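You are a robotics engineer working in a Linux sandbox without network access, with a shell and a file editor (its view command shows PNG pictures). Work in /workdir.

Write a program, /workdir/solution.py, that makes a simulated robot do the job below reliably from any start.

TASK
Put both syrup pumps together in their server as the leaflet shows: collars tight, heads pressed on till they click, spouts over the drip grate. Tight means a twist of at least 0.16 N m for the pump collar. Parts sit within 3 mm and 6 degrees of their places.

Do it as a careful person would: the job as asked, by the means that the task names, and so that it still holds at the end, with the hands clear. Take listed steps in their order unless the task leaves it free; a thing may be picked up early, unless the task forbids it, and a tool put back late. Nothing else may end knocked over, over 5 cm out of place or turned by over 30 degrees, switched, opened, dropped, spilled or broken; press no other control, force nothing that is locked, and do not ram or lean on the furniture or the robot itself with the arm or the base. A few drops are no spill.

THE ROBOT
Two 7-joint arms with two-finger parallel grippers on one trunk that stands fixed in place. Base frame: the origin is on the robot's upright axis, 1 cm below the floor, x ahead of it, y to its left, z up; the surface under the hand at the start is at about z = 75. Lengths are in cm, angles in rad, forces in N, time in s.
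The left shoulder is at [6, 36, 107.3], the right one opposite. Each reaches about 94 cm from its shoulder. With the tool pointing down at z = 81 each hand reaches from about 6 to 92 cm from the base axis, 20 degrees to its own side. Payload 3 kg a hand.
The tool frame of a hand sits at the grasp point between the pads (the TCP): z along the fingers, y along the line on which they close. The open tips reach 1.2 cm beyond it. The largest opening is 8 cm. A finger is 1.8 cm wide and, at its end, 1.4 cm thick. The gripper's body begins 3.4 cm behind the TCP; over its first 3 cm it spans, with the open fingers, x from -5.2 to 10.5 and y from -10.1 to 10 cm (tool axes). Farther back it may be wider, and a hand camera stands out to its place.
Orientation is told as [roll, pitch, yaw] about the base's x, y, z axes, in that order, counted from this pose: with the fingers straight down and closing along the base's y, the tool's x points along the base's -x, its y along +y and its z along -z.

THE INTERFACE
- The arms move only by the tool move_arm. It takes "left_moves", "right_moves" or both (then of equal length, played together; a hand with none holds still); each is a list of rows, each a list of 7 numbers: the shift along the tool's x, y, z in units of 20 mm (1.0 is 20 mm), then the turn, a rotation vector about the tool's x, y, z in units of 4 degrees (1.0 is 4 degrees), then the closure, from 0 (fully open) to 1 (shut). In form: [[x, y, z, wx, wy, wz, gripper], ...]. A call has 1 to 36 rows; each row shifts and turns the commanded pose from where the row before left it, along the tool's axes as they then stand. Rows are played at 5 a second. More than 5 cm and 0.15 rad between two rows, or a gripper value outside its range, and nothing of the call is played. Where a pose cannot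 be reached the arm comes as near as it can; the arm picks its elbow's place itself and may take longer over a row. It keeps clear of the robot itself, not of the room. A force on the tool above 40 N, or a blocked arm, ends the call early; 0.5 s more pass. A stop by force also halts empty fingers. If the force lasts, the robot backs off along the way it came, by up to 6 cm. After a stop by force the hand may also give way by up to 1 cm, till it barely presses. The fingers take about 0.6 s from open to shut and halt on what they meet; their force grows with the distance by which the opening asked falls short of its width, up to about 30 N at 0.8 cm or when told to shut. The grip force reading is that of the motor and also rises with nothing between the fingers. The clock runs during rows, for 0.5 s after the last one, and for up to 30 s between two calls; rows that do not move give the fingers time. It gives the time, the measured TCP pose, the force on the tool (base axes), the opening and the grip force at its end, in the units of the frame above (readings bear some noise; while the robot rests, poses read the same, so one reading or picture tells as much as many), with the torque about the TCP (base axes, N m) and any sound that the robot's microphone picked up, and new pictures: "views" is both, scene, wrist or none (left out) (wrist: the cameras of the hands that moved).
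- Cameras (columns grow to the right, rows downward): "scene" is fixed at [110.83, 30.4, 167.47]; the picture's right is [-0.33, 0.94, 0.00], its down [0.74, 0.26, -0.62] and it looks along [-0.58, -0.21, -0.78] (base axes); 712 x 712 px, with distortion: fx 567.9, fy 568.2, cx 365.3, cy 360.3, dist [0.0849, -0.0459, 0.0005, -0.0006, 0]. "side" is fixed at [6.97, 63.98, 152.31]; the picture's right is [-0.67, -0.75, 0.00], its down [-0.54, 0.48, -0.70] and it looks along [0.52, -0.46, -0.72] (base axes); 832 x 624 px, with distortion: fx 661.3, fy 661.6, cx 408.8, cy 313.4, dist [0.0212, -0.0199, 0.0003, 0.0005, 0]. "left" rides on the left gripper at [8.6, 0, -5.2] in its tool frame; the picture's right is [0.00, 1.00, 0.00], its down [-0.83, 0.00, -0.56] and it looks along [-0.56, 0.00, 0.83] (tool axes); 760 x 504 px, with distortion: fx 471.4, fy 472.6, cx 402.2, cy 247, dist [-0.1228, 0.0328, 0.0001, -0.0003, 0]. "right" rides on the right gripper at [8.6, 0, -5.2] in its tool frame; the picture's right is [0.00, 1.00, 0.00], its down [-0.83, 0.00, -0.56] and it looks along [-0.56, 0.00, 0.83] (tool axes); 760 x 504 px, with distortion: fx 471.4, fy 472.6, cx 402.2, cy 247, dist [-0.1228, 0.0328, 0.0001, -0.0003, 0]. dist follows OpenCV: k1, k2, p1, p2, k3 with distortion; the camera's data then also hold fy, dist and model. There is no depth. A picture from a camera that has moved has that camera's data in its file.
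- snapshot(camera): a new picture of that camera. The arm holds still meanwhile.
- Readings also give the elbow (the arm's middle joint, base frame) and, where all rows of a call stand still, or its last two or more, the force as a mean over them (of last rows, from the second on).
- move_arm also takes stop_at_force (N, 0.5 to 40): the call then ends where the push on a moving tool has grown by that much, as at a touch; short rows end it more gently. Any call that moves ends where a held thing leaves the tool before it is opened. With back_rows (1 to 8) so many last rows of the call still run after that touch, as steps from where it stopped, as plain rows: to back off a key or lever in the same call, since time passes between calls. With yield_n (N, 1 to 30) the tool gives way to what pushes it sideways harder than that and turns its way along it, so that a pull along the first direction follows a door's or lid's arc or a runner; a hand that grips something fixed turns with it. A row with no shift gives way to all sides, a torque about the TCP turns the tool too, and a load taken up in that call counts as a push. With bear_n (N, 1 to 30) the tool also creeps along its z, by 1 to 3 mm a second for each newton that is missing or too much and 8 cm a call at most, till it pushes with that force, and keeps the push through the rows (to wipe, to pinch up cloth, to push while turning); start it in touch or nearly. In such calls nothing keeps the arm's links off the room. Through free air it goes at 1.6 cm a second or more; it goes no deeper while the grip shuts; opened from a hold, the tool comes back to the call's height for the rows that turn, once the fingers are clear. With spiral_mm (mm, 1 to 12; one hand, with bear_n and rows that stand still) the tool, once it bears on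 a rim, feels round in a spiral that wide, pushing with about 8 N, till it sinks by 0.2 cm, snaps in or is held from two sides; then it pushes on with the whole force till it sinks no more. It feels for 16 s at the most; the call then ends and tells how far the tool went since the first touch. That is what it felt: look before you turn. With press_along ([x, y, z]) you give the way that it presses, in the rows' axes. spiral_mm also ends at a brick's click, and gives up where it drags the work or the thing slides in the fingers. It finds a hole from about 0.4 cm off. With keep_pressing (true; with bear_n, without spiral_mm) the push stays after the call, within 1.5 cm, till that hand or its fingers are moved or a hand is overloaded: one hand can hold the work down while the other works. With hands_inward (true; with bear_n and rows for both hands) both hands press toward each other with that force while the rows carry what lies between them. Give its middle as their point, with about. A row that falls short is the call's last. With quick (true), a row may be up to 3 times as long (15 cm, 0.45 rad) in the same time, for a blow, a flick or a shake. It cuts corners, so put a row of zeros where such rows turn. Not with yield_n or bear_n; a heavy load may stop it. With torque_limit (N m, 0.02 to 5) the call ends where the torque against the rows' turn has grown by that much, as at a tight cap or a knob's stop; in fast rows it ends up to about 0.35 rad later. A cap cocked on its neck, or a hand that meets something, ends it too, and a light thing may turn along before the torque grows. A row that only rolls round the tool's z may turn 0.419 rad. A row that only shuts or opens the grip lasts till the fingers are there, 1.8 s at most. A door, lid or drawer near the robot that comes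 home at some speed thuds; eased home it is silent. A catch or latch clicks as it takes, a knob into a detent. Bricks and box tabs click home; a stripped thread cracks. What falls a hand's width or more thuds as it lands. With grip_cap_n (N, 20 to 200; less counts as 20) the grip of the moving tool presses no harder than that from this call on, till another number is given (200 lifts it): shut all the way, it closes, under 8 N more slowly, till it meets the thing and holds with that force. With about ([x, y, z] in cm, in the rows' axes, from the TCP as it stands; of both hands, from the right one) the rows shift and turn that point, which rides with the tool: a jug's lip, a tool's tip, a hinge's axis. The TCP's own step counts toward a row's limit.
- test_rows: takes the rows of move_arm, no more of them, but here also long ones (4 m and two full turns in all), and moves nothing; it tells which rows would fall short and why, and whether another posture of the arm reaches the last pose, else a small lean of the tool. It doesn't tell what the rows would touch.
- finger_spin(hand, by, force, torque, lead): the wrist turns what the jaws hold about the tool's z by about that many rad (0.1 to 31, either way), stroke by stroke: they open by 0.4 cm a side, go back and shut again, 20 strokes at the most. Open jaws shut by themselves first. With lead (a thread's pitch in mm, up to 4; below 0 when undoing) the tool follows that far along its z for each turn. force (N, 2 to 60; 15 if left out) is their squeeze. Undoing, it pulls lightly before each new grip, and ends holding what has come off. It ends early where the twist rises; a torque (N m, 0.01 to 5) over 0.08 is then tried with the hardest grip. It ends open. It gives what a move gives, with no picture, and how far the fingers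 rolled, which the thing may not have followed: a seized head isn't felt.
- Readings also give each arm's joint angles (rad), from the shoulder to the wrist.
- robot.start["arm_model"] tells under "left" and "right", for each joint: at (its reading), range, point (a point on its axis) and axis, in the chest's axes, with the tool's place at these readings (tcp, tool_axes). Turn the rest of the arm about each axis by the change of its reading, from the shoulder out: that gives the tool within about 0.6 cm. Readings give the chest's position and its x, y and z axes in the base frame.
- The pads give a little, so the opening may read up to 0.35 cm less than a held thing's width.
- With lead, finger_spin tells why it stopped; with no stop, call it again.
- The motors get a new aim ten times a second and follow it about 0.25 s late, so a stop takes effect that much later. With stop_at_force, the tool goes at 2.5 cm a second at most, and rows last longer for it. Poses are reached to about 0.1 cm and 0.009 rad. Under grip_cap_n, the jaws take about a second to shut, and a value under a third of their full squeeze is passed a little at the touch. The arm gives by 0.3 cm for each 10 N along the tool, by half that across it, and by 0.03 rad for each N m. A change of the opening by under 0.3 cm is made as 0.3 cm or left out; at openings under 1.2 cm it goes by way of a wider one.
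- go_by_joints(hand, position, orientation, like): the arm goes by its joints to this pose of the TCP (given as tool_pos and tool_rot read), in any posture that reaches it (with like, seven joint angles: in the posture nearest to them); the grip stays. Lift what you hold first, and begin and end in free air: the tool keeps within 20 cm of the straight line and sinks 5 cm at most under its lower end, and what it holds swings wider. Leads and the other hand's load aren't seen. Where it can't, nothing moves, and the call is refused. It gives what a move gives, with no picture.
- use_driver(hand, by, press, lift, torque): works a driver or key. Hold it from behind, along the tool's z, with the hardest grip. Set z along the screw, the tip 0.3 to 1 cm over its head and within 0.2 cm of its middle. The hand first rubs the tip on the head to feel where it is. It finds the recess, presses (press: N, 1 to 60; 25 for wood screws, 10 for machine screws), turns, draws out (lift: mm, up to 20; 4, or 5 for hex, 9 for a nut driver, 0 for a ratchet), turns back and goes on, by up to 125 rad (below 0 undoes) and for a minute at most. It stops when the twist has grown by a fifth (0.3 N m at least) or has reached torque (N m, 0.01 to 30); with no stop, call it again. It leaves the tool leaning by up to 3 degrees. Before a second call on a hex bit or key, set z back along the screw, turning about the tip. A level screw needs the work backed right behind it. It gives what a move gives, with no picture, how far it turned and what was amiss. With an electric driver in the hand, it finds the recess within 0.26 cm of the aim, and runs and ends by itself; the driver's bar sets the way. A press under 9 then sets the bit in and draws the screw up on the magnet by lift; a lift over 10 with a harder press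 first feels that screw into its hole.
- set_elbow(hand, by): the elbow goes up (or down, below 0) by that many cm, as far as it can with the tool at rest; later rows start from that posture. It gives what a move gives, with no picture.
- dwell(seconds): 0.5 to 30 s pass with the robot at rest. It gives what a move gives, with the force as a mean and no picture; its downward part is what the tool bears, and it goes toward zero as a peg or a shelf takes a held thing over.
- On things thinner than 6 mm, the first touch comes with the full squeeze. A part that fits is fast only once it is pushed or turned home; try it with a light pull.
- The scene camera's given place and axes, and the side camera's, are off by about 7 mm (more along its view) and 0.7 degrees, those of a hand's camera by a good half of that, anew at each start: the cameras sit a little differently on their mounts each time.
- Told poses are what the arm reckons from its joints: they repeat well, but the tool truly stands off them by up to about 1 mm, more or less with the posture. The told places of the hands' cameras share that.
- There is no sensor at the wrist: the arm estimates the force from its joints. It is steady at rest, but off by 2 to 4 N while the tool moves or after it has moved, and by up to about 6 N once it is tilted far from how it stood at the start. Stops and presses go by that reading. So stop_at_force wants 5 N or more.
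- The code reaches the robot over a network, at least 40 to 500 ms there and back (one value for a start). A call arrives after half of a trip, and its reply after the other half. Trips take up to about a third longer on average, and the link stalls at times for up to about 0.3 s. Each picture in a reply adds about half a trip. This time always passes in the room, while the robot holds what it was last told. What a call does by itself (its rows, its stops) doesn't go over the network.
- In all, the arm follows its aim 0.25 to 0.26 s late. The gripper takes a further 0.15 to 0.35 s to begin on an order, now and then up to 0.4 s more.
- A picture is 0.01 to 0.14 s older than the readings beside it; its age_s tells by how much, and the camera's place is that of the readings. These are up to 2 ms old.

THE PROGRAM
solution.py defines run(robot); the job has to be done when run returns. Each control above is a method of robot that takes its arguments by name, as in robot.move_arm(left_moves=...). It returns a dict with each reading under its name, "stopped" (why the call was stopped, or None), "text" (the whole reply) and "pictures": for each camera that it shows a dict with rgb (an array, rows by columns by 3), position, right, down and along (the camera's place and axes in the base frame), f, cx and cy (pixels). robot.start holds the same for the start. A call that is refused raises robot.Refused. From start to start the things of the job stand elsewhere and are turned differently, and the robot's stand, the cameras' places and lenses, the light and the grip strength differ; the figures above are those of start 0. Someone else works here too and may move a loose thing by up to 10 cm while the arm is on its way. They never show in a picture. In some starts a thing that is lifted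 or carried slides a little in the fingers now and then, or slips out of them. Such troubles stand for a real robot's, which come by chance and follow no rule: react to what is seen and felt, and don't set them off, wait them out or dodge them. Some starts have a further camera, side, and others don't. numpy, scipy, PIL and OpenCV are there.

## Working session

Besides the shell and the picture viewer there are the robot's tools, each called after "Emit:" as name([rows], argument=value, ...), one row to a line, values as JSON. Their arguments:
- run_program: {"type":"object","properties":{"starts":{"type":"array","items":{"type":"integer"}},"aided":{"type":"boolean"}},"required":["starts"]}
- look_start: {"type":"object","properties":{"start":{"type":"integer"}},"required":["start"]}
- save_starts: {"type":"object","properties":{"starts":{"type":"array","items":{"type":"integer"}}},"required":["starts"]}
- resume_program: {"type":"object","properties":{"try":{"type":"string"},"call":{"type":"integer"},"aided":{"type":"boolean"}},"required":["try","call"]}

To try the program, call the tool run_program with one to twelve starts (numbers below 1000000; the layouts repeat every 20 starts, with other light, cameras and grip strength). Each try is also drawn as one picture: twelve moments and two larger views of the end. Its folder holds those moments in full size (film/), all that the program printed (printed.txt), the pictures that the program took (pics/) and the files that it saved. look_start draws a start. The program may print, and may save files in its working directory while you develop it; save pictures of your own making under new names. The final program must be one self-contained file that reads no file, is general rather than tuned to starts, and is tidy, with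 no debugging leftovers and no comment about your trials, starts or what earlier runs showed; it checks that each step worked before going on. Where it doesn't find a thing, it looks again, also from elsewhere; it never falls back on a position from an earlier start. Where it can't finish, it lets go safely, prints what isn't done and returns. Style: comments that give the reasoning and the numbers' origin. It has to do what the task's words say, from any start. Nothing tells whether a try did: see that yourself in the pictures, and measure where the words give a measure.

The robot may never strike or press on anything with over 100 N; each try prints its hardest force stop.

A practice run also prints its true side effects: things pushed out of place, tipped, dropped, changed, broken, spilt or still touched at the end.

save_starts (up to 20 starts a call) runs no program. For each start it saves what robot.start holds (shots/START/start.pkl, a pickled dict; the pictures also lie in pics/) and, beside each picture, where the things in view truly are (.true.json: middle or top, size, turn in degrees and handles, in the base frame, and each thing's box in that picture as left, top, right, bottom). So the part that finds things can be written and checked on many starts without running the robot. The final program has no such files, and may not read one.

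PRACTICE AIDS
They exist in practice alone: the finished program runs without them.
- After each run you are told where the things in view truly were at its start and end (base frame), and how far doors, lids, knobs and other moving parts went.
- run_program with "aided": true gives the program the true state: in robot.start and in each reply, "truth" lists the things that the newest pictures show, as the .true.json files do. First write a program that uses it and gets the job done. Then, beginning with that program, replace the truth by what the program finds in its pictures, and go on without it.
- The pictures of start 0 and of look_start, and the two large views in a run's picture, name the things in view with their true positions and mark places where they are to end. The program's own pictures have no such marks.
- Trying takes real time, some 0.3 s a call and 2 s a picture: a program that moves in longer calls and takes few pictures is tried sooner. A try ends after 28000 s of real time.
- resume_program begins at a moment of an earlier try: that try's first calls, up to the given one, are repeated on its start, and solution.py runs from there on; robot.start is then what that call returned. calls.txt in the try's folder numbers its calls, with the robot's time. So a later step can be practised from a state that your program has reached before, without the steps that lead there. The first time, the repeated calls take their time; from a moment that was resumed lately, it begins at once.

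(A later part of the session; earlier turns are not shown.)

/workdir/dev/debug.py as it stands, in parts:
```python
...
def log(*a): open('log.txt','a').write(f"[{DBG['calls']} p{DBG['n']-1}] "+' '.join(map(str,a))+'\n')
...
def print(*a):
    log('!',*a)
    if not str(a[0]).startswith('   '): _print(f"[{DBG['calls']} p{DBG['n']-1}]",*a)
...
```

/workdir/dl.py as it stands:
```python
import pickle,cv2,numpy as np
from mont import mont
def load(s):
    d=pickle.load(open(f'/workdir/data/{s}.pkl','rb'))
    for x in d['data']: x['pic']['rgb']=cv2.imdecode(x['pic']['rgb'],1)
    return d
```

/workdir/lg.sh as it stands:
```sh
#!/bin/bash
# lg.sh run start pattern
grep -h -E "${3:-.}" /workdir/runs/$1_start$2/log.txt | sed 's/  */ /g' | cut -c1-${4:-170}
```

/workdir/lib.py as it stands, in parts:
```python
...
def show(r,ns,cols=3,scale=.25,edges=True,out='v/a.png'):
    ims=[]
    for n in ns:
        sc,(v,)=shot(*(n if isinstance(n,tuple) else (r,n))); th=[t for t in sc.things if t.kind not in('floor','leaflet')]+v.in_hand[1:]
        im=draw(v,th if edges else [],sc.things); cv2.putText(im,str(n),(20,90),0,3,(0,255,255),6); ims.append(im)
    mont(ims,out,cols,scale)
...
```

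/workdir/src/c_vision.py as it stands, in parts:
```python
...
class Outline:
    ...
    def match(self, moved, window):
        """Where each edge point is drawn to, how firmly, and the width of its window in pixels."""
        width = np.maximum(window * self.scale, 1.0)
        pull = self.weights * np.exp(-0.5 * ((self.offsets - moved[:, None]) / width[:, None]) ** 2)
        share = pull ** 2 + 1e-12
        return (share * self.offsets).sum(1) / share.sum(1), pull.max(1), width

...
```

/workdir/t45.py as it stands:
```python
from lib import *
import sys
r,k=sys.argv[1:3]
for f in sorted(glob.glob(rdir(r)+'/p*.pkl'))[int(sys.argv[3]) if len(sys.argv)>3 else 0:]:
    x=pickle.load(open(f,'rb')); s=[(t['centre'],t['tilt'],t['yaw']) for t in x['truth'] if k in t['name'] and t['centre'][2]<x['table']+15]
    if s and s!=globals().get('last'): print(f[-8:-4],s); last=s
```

Emit:
run_program(starts=[61,63,66,69], aided=true)

```text
start 61: the program ran to its end; ended at 2413 s after 1426 calls; force stops 0; side effects: none; picture: runs/038_start61/film.png
truly, at the start (base frame, cm): syrup server middle [53.6, 6.7, 79.8], turned 93.0 degrees; drip grate middle [35.1, 8.1, 75.1], turned 70.0 degrees; pump barrel middle [34.1, 46.3, 80.0], turned 24.0 degrees; valve ball middle [31.4, -5.4, 75.0], turned 52.0 degrees; pump spring middle [62.4, -17.8, 76.5], turned -129.0 degrees; pump plunger middle [53.1, -33.5, 78.6], turned 148.0 degrees; pump barrel middle [48.2, 49.2, 80.0], turned -179.0 degrees; valve ball middle [35.2, -11.2, 75.0], turned 72.0 degrees; pump spring middle [61.7, -13.0, 76.5], turned -155.0 degrees; pump plunger middle [55.8, -27.7, 78.6], turned -22.0 degrees; pump collar middle [50.8, 28.1, 75.3], turned -139.0 degrees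; pump head middle [28.2, 28.1, 75.6], turned 3.0 degrees; pump collar middle [38.9, 34.1, 75.3], turned -116.0 degrees; pump head middle [67.7, 47.5, 75.6], turned -26.0 degrees; drying board middle [48.2, -15.9, 75.2], turned -91.0 degrees; syrup pump leaflet middle [79.2, -14.6, 87.5], turned -84.0 degrees
truly, at the end (base frame, cm): syrup server middle [50.0, 6.5, 79.8], turned 93.0 degrees; drip grate middle [55.8, 6.9, 76.0], turned -87.0 degrees; pump barrel middle [46.6, 0.7, 81.8], turned 3.0 degrees; valve ball middle [46.1, 11.8, 78.0], turned 54.0 degrees; pump spring middle [46.1, 12.0, 81.7], turned 96.0 degrees; pump plunger middle [46.7, 0.7, 88.3], turned 150.0 degrees; pump barrel middle [46.1, 11.9, 81.8], turned 93.0 degrees; valve ball middle [46.6, 0.7, 78.0], turned 124.0 degrees; pump spring middle [46.7, 0.7, 81.7], turned -58.0 degrees; pump plunger middle [46.1, 11.9, 88.3], turned -160.0 degrees; pump collar middle [46.1, 11.9, 87.9], turned -136.0 degrees; pump head middle [50.3, 12.2, 92.8], turned 93.0 degrees; pump collar middle [46.6, 0.7, 87.9], turned -113.0 degrees; pump head middle [50.8, 1.0, 92.8], turned 93.0 degrees; breakfast box right side middle [33.2, -76.0, 74.4], turned to 0.0 degrees (shut 90.0, open 0.0); breakfast box right front ear middle [33.3, -64.2, 74.4], turned to -0.0 degrees (shut 90.0, open 0.0)
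truly, parts that move: breakfast box right side turns from 90 (shut) to 0 (open) degrees: 0 at the start, 0 to 0 on the way, 0 at the end; breakfast box right front ear turns from 90 (shut) to 0 (open) degrees: -0 at the start, -0 to -0 on the way, -0 at the end; breakfast box left front ear turns from 90 (shut) to 0 (open) degrees: -0 at the start, -0 to -0 on the way, -0 at the end; breakfast box inner wall turns from 90 (shut) to 0 (open) degrees: 0 at the start, 0 to 0 on the way, 0 at the end

start 63: the program ran to its end; ended at 2314 s after 1341 calls; force stops 0; side effects: sy collar1 was dropped, not set down; sy barrel0 was dropped, not set down; sy grate was dropped, not set down; picture: runs/038_start63/film.png
truly, at the start (base frame, cm): syrup server middle [65.1, -4.3, 79.6], turned -99.0 degrees; drip grate middle [45.2, -11.0, 74.9], turned -73.0 degrees; pump barrel middle [73.5, 18.0, 79.8], turned -141.0 degrees; valve ball middle [63.7, -50.3, 74.8], turned -4.0 degrees; pump spring middle [75.2, -41.2, 76.3], turned 130.0 degrees; pump plunger middle [47.0, -25.4, 78.4], turned -152.0 degrees; pump barrel middle [85.5, 32.9, 79.8], turned 165.0 degrees; valve ball middle [53.6, -47.9, 74.8], turned -160.0 degrees; pump spring middle [70.4, -34.7, 77.1], turned -107.0 degrees; pump plunger middle [58.5, -38.3, 79.2], turned -110.0 degrees; pump collar middle [58.4, 31.5, 75.1], turned -157.0 degrees; pump head middle [56.6, 16.3, 75.4], turned 139.0 degrees; pump collar middle [46.3, 10.7, 75.1], turned -38.0 degrees; pump head middle [45.8, 37.7, 75.4], turned 113.0 degrees; drying board middle [61.2, -33.3, 75.0], turned -100.0 degrees
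truly, at the end (base frame, cm): syrup server middle [61.9, -3.7, 79.6], turned -99.0 degrees; drip grate middle [56.0, -2.7, 75.8], turned 81.0 degrees; pump barrel middle [64.8, -9.8, 81.6], turned -8.0 degrees; valve ball middle [64.7, -9.8, 77.8], turned -28.0 degrees; pump spring middle [64.8, -9.9, 81.5], turned -23.0 degrees; pump plunger middle [64.8, -9.8, 88.1], turned -144.0 degrees; pump barrel middle [66.4, 1.3, 81.6], turned 171.0 degrees; valve ball middle [66.4, 1.4, 77.8], turned -154.0 degrees; pump spring middle [66.3, 1.2, 81.5], turned -102.0 degrees; pump plunger middle [66.3, 1.3, 88.1], turned -103.0 degrees; pump collar middle [66.4, 1.3, 87.7], turned 178.0 degrees; pump head middle [46.2, 11.5, 75.2], turned -165.0 degrees; pump collar middle [64.8, -9.8, 87.7], turned -86.0 degrees; pump head middle [62.2, 1.9, 92.6], turned -98.0 degrees
[1335 p262] GAVE UP head the head could not be fitted

start 66: the program ran to its end; ended at 2188 s after 1287 calls; force stops 4, the hardest at 61 N; side effects: none; picture: runs/038_start66/film.png
truly, at the start (base frame, cm): syrup server middle [49.1, 16.6, 80.1], turned -91.0 degrees; drip grate middle [29.7, 7.6, 75.4], turned -66.0 degrees; pump barrel middle [46.4, 37.4, 80.3], turned 70.0 degrees; valve ball middle [52.7, -0.6, 75.3], turned 15.0 degrees; pump spring middle [65.5, -8.6, 76.8], turned 30.0 degrees; pump plunger middle [63.4, 12.3, 78.9], turned -21.0 degrees; pump barrel middle [61.3, 51.4, 80.3], turned -137.0 degrees; valve ball middle [28.0, -12.3, 75.3], turned 16.0 degrees; pump spring middle [50.4, -13.6, 77.6], turned 129.0 degrees; pump plunger middle [44.3, -2.7, 78.9], turned 90.0 degrees; pump collar middle [30.1, 47.7, 75.6], turned -135.0 degrees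; pump head middle [31.7, 28.5, 75.9], turned -146.0 degrees; pump collar middle [71.5, 36.6, 75.6], turned 29.0 degrees; pump head middle [45.4, 51.9, 75.9], turned -35.0 degrees; drying board middle [46.9, -17.8, 75.5], turned -97.0 degrees
truly, at the end (base frame, cm): syrup server middle [49.1, 19.8, 80.1], turned -92.0 degrees; drip grate middle [43.1, 20.0, 76.3], turned -92.0 degrees; pump barrel middle [52.5, 14.1, 82.1], turned 88.0 degrees; pump spring middle [52.5, 14.0, 82.0], turned -20.0 degrees; pump plunger middle [52.9, 25.3, 88.6], turned -38.0 degrees; pump barrel middle [52.9, 25.3, 82.1], turned 178.0 degrees; valve ball middle [52.9, 25.3, 78.3], turned 17.0 degrees; pump spring middle [52.9, 25.2, 82.0], turned 128.0 degrees; pump plunger middle [52.6, 14.2, 88.6], turned -64.0 degrees; pump collar middle [52.9, 25.3, 88.2], turned -137.0 degrees; pump head middle [48.7, 25.4, 93.1], turned -91.0 degrees; pump collar middle [33.5, 1.4, 76.7], turned -74.0 degrees; pump head middle [34.3, -0.4, 79.1], turned 56.0 degrees; breakfast box right side middle [32.5, -74.1, 74.7], turned to 0.0 degrees (shut 90.0, open 0.0); breakfast box right front ear middle [32.6, -62.3, 74.7], turned to -0.0 degrees (shut 90.0, open 0.0); breakfast box right back ear middle [32.4, -85.6, 74.7], turned to 0.0 degrees (shut 90.0, open 0.0)
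truly, parts that move: breakfast box front wall turns from 90 (shut) to 0 (open) degrees: -0 at the start, -0 to -0 on the way, -0 at the end; breakfast box left front ear turns from 90 (shut) to 0 (open) degrees: -0 at the start, -0 to -0 on the way, -0 at the end; breakfast box right side turns from 90 (shut) to 0 (open) degrees: 0 at the start, 0 to 0 on the way, 0 at the end; breakfast box right front ear turns from 90 (shut) to 0 (open) degrees: -0 at the start, -0 to -0 on the way, -0 at the end; breakfast box inner wall turns from 90 (shut) to 0 (open) degrees: 0 at the start, 0 to 0 on the way, 0 at the end; breakfast box wall top turns from 90 (shut) to 0 (open) degrees: -0 at the start, -0 to -0 on the way, -0 at the end; breakfast box right back ear turns from 90 (shut) to 0 (open) degrees: 0 at the start, 0 to 0 on the way, 0 at the end
[1005 p198] GAVE UP collar the collar could not be fitted
[1283 p267] GAVE UP head the head is nowhere to be seen

start 69: the program ran to its end; ended at 2299 s after 1049 calls; force stops 0; side effects: none; picture: runs/038_start69/film.png
truly, at the start (base frame, cm): syrup server middle [61.3, 14.4, 80.2], turned -92.0 degrees; drip grate middle [43.8, 14.4, 75.5], turned -92.0 degrees; pump barrel middle [78.0, 41.3, 80.4], turned -87.0 degrees; valve ball middle [65.5, -20.9, 76.2], turned 35.0 degrees; pump spring middle [51.1, -11.0, 76.8], turned -34.0 degrees; pump plunger middle [65.9, -1.8, 79.0], turned -131.0 degrees; pump barrel middle [63.1, 54.0, 80.4], turned -89.0 degrees; valve ball middle [67.0, -9.8, 76.2], turned -90.0 degrees; pump spring middle [52.5, -2.4, 76.8], turned -88.0 degrees; pump plunger middle [46.1, -6.6, 79.0], turned 26.0 degrees; pump collar middle [68.8, 33.7, 75.7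], turned 89.0 degrees; pump head middle [46.5, 35.5, 76.0], turned 122.0 degrees; pump collar middle [58.8, 37.0, 75.7], turned -81.0 degrees; pump head middle [51.2, 46.0, 76.0], turned 108.0 degrees; drying board middle [63.7, -14.3, 75.6], turned -87.0 degrees
truly, at the end (base frame, cm): syrup server middle [61.4, 14.4, 80.2], turned -92.0 degrees; drip grate middle [55.6, 14.5, 76.8], turned 88.0 degrees; pump barrel middle [64.8, 8.6, 82.2], turned -2.0 degrees; valve ball middle [64.9, 8.7, 78.4], turned 131.0 degrees; pump spring middle [64.8, 8.7, 82.0], turned -36.0 degrees; pump plunger middle [65.3, 19.9, 88.7], turned -147.0 degrees; pump barrel middle [65.3, 19.9, 82.2], turned -92.0 degrees; valve ball middle [65.3, 19.9, 78.4], turned -92.0 degrees; pump spring middle [65.2, 19.9, 82.0], turned -90.0 degrees; pump plunger middle [64.8, 8.7, 88.7], turned 25.0 degrees; pump collar middle [64.8, 8.6, 88.2], turned 162.0 degrees; pump head middle [61.1, 19.9, 93.2], turned -91.0 degrees; pump collar middle [65.3, 19.9, 88.2], turned -84.0 degrees; pump head middle [96.4, 22.5, 75.8], turned 165.0 degrees
truly, parts that move: breakfast box inner wall turns from 90 (shut) to 0 (open) degrees: 0 at the start, 0 to 0 on the way, 0 at the end; breakfast box right front ear turns from 90 (shut) to 0 (open) degrees: -0 at the start, -0 to -0 on the way, -0 at the end
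[1045 p186] GAVE UP head the head could not be fitted
```

```bash
cd /workdir; cat > t54.py <<'EOF'
import re,glob,sys
for f in sorted(glob.glob(f'runs/{sys.argv[1]}*/log.txt')):
    print('##',f[5:-8]); cur=None
    for l in open(f):
        l=re.sub(' +',' ',l.strip()).replace('[ ','['); h,b=l.split('] ',1)
        if b.startswith('DROP'): cur=[h[1:],b.split(' [')[0][5:]+':']
        elif cur is None:
            if b.startswith('! ') and ':' in b and 'practice' not in b: print('      other',h,b[:90])
        elif b.startswith('found'): m=re.match(r'found (\w+) p\d+ \[(.*?)\] (.*)',b); e=re.findall(r'-?\d+\.\d*',m[3])[:3]; cur.append(f"f:{m[1][:3]}({max(abs(float(x)) for x in e) if e else '?'},{m[3].split()[-1]})")
        elif b.startswith('pick '): cur.append('pick'+(':'+b.split()[1][:3])*(b.split()[1] not in cur[1]))
        elif b.startswith('push'): cur.append('PUSH:'+b.split()[1][:3])
        elif b.startswith('put_down'): cur.append('put')
        elif b.startswith('LOST'): cur.append(b)
        elif b.startswith('RECOVERED'): print(*cur,'OK'); cur=None
        elif 'GAVE' in b: print(*cur,'GAVE UP'); cur=None
        elif b.startswith('! ') and not re.search('practice|anew|pushed',b):
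            t='!'+b.split(': ',1)[-1].replace('the ','')[:28]
            if cur[-1]!=t: cur.append(t)
EOF
python3 t54.py 038 | cut -c1-330
```

```text
## 038_start61
66 p17 grate carry 0.8: f:gra(0.17,t0/0) pick OK
217 p50 barrel lift 8: f:bar(0.05,t80/80) pick OK
274 p61 barrel lift 6: f:bar(0.07,t80/80) pick !barrel is not seen where it  f:bar(0.07,t80/80) pick !barrel is not seen where it  f:bar(0.08,t80/80) pick !barrel is not seen where it  f:bar(0.07,t80/80) pick !barrel is not seen where it  f:bar(0.06,t80/80) pick !barrel is not seen where it  f:bar(0.06,t80/80) pick !barrel is no
      other [492 p117 ! barrel: the head is not seen where it was
538 p126 ball lift 4: f:bal(0.15,t6/0) pick OK
      other [562 p131 ! ball: the ball is no longer between the fingers
      other [584 p136 ! ball: the ball is no longer between the fingers
635 p146 ball lift 6: f:bal(0.08,t9/0) pick OK
687 p156 spring carry 0.5: f:spr(0.08,t90/90) pick OK
      other [733 p165 ! spring: the server was pushed, so that the spring can be taken
761 p170 spring lift 8: f:spr(0.09,t90/90) pick OK
      other [802 p177 ! spring: the spring did not go in
857 p185 plunger lift 5: f:plu(0.07,t95/95) pick OK
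      other [918 p195 ! plunger: the plunger is not seen where it was
945 p200 plunger lift 5: f:plu(0.22,t95/95) pick OK
1010 p210 collar lift 8: f:col(0.05,t0/0) pick OK
1064 p219 collar lift 6: f:col(0.06,t0/0) pick OK
      other [1087 p224 ! collar: the collar is no longer between the fingers
1136 p233 head lift 4: f:hea(0.08,t1/0) pick OK
1162 p238 head lift 6: f:hea(0.05,t1/0) pick !head is not seen where it wa f:hea(0.1,t1/0) pick OK
1237 p254 head carry 1.0: f:hea(0.03,t2/0) pick OK
1319 p277 head carry 1.0: f:hea(0.13,t1/0) pick OK
## 038_start63
      other [56 p17 ! grate: the grate is not seen where it was
81 p22 grate carry 0.3: f:gra(0.06,t0/0) pick OK
150 p34 barrel lift 4: f:bar(0.06,t80/80) pick OK
      other [197 p44 ! barrel: the server was pushed, so that the barrel can be taken
      other [227 p50 ! barrel: the barrel was put down to be taken anew
243 p52 barrel carry 0.5: f:bar(0.06,t80/80) pick put pick OK
322 p66 ball carry 0.8: f:bal(0.26,t106/0) pick OK
431 p94 ball lift 8: f:bal(0.26,t101/0) pick OK
539 p122 spring lift 5: f:spr(0.11,t0/0) pick OK
592 p132 spring carry 1.0: f:spr(0.04,t90/90) pick OK
645 p142 plunger lift 4: f:plu(0.06,t0/0) pick OK
711 p152 plunger carry 1.0: f:plu(0.26,t0/0) pick OK
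828 p180 collar carry 0.4: f:col(0.08,t180/180) pick OK
      other [884 p190 ! collar: the collar was put down to be taken anew
900 p192 collar lift 3: f:col(0.07,t0/0) pick OK
950 p201 head carry 0.3: f:hea(0.11,t1/0) pick OK
979 p206 head carry 0.3: f:hea(0.12,t1/0) pick OK
1040 p217 head lift 4: f:hea(0.1,t90/90) pick put pick put f:hea(0.07,t176/178) pick put pick put pick put pick put pick put pick put pick put pick put pick put pick put pick put GAVE UP
## 038_start66
      other [81 p20 ! grate: the grate is not seen where it was
      other [116 p26 ! grate: the grate was put down to be taken anew
132 p28 grate lift 5: f:gra(0.08,t0/0) pick OK
201 p40 barrel carry 0.4: f:bar(0.07,t0/0) pick OK
      other [245 p50 ! barrel: the plunger is not seen where it was
268 p55 barrel lift 3: f:bar(0.07,t0/0) pick OK
323 p66 ball lift 5: f:bal(0.16,t8/0) pick OK
375 p76 ball carry 0.4: f:bal(0.17,t38/0) pick:plu put pick !stopped in row 5 (right hand PUSH:bal f:bal(0.17,t90/0) PUSH:bal !stopped in row 7 (left hand) PUSH:ser f:ser(0.12,t0/0) pick OK
513 p98 spring lift 5: f:spr(0.07,t90/90) pick !plunger is not seen where it f:plu(0.09,t0/0) pick OK
584 p112 spring lift 5: f:spr(0.32,t90/90) pick OK
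643 p122 plunger lift 4: f:plu(0.12,t95/95) pick OK
705 p132 plunger lift 8: f:plu(0.12,t95/95) pick OK
771 p142 collar carry 0.8: f:col(?,-) pick OK
      other [870 p166 ! collar: the collar was put down to be taken anew
      other [879 p168 ! collar: the collar lies the other way up
      other [888 p170 ! collar: the collar lies the other way up
      other [897 p172 ! collar: the collar is not seen where it was
      other [915 p177 ! collar: the collar lies the other way up
      other [924 p179 ! collar: the collar lies the other way up
      other [933 p181 ! collar: the collar lies the other way up
      other [942 p183 ! collar: the collar lies the other way up
      other [951 p185 ! collar: the collar lies the other way up
      other [960 p187 ! collar: the collar lies the other way up
      other [969 p189 ! collar: the collar is not seen where it was
      other [987 p194 ! collar: the collar lies the other way up
      other [996 p196 ! collar: the collar lies the other way up
      other [1005 p198 ! collar: the collar is not seen where it was
1023 p200 head lift 5: f:hea(0.08,t1/0) pick OK
1049 p205 head carry 0.6: f:hea(0.06,t175/178) pick OK
      other [1117 p217 ! head: the head was put down to be taken anew
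      other [1123 p218 ! head: the head is not seen where it was
## 038_start69
66 p17 grate lift 9: f:gra(0.09,t0/0) pick OK
131 p29 barrel lift 5: f:bar(0.09,t80/80) pick OK
      other [190 p41 ! barrel: the barrel was put down to be taken anew
210 p43 barrel lift 7: f:bar(0.09,t80/80) pick OK
271 p54 ball lift 4: f:bal(0.12,t5/0) pick OK
326 p64 ball lift 3: f:bal(0.14,t6/0) pick OK
382 p74 spring lift 8: f:spr(0.08,t90/90) pick OK
440 p84 spring lift 5: f:spr(0.08,t90/90) pick OK
497 p94 plunger lift 8: f:plu(0.19,t95/95) pick OK
569 p104 plunger carry 0.5: f:plu(0.13,t95/95) pick OK
      other [632 p114 ! collar: the collar is no longer between the fingers
      other [689 p124 ! collar: the collar was put down to be taken anew
706 p126 collar lift 3: f:col(0.08,t180/180) pick put pick put pick OK
799 p141 head lift 9: f:hea(0.14,t175/178) pick OK
825 p146 head carry 0.5: f:hea(0.09,t1/0) pick OK
      other [886 p158 ! head: the head was put down to be taken anew
      other [906 p161 ! head: the head was put down to be taken anew
      other [926 p164 ! head: the head was put down to be taken anew
      other [946 p167 ! head: the head was put down to be taken anew
      other [959 p169 ! head: the head is no longer between the fingers
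      other [990 p175 ! head: the head was put down to be taken anew
      other [1020 p181 ! head: the head was put down to be taken anew
      other [1035 p183 ! head: the head is no longer between the fingers
      other [1045 p186 ! head: no hand can get at the head
      other [1045 p186 ! head: no hand can get at the head
      other [1045 p186 ! head: no hand can get at the head
      other [1045 p186 ! head: no hand can get at the head
      other [1045 p186 ! head: no hand can get at the head
      other [1045 p186 ! head: no hand can get at the head
```

```bash
cd /workdir && ./lg.sh 038 66 . 170 | awk -F'[[ ]' '$2>=375 && $2<=470' | grep -v "stop7 .*gap [0-9.]* $" | head -30; echo; ./lg.sh 038 66 . 170 | awk -F'[[ ]' '$2>=845 && $2<=882' | head -20; python3 t45.py 038_66 collar 160 | head -4; python3 -c "
from lib import *
show('038_66',[84,88,165,166,167,168],3,.27)"
```

```text
[375 p76] DROP ball carry 0.4 [52.61 7.32 92.23] 0.0
[375 p76] ! ball: dropped for practice
[385 p79] found ball p77 [52.73 3.18 1.09] [-0.17 -0.02 -0.08] a0.0 t38/0
[385 p79] pick plunger right [58. -4. 74.42] lean 0.0 
[399 p81] . r grip200 z 7.8 off [ 0.01 -0.05 -0. ] F [ 0.2 -1.3 0.2] gap 1.39 
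[399 p81] picked plunger [0.07 0.07 0.08] a0.0 t0/0 30.5
[399 p81] put_down plunger
[404 p82] load plunger None [-0.04 0.09 0.11] a0.0 t1/0 -> [-0.03 0.11 -0.02] a0.0 t1/0
[406 p82] . r stop7 z 7.78 off [-0. -0.04 0.31] F [ 2.3 -2. -0.6] gap 1.39 STOP 9 /9 
[407 p82] . r stop7 z 7.78 off [-0. -0.03 0.31] F [ 1.8 -2.3 0. ] gap 1.39 STOP 2 /2 
[408 p82] pick ball right [52.73 3.18 74.42] lean 0.8 
[415 p83] . r z 11.67 off [0.01 0.02 3.4 ] F [1. 0.7 3.1] gap 2.97 stopped in row 4 (right hand): the force on the tool passed its limit at 60 N (the readings are from af
[418 p83] . r z 11.66 off [0.1 0.03 3.39] F [ 1. -1.1 4.8] gap 2.97 stopped in row 5 (right hand): the force on the tool passed its limit at 61 N (the readings are from a
[418 p83] ! ball: stopped in row 5 (right hand): the force on the tool passed its limit at 61 N (the readings are from after the stop); the commanded pose is now the meas
[418 p83] push ball left [8. 0. 0.] 0.8
[430 p84] . l stop7 z 2.58 off [-1.5 0.22 0.13] F [ 2.2 -5.2 1.5] gap 0.0 STOP 31/36 
[432 p84] ! ball: the ball was pushed, so that the ball can be taken
[443 p87] found ball p85 [54.43 3.84 1.09] [-0.17 0.04 -0.08] a0.0 t90/0
[443 p87] push ball left [4. 0. 0.] 0.8
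[445 p87] . l z 11.53 off [-0.03 0.01 4.08] F [ 1.9 -5.4 5.5] gap 1.32 stopped in row 4 (left hand): the force on the tool passed its limit at 40 N (the readings are from
[448 p87] . l z 11.32 off [-0.02 -0.1 3.87] F [ 0.8 -3.2 2.9] gap 1.3 stopped in row 7 (left hand): the force on the tool passed its limit at 40 N (the readings are from 
[448 p87] ! ball: stopped in row 7 (left hand): the force on the tool passed its limit at 40 N (the readings are from after the stop); the commanded pose is now the measu
[448 p87] push server left [0.07 4. 0. ] 0.0
[456 p88] . l stop33 z 10.98 off [-0.24 -0.8 0.08] F [ 0.4 -19.9 0.7] gap 0.0 
[457 p88] ! ball: the server was pushed, so that the ball can be taken
[469 p91] found server p89 [48.98 19.77 5.6 ] [-0.12 -0.03 -0.07] a0.5 t0/0
[469 p91] pick ball right [54.43 3.84 74.42] lean 0.4 

[847 p163] server - - 0.88
[847 p163] load collar None - -> -
[849 p163] . l stop7 z 15.94 off [ 0.01 -0.08 0.05] F [ 1.6 -3.6 4.5] gap 4.44 
[850 p163] ===== collar (5.6, 3.7) 1455.5
[850 p163] pick collar left [74.6 29.35 76.63] lean 1.0 
[861 p165] . l stop7 z 2.34 off [ 0.02 0.03 -0.02] F [-0.2 -2.2 4.4] gap 5.74 
[862 p165] . l grip200 z 2.34 off [ 0.02 0.04 -0.02] F [-0.4 -2.1 4.4] gap 4.51 
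[862 p165] picked collar - 31.1
[862 p165] put_down collar
[867 p166] load collar None [ 0.07 -0.01 -0.02] a0.0 t90/90 -> [ 0.09 -0.02 0.06] a0.0 t90/90
[869 p166] . l stop7 z 2.91 off [-0.01 -0.05 0.19] F [ 1.8 -0.7 4.2] gap 4.51 STOP 9 /9 
[870 p166] ! collar: the collar was put down to be taken anew
[870 p166] pick collar left [35.06 0.28 76.72] lean 0.8 lies
[879 p168] ! collar: the collar lies the other way up
[879 p168] pick collar left [32.75 0.23 76.72] lean 0.4 lies
p166 [([52.9, 25.3, 88.2], 0, -137.0), ([34.0, 0.0, 81.8], 90, -75.0)]
p167 [([52.9, 25.3, 88.2], 0, -137.0), ([33.9, 0.5, 76.8], 90, -76.0)]
p218 [([52.9, 25.3, 88.2], 0, -137.0), ([33.5, 1.4, 76.7], 90, -74.0)]
```

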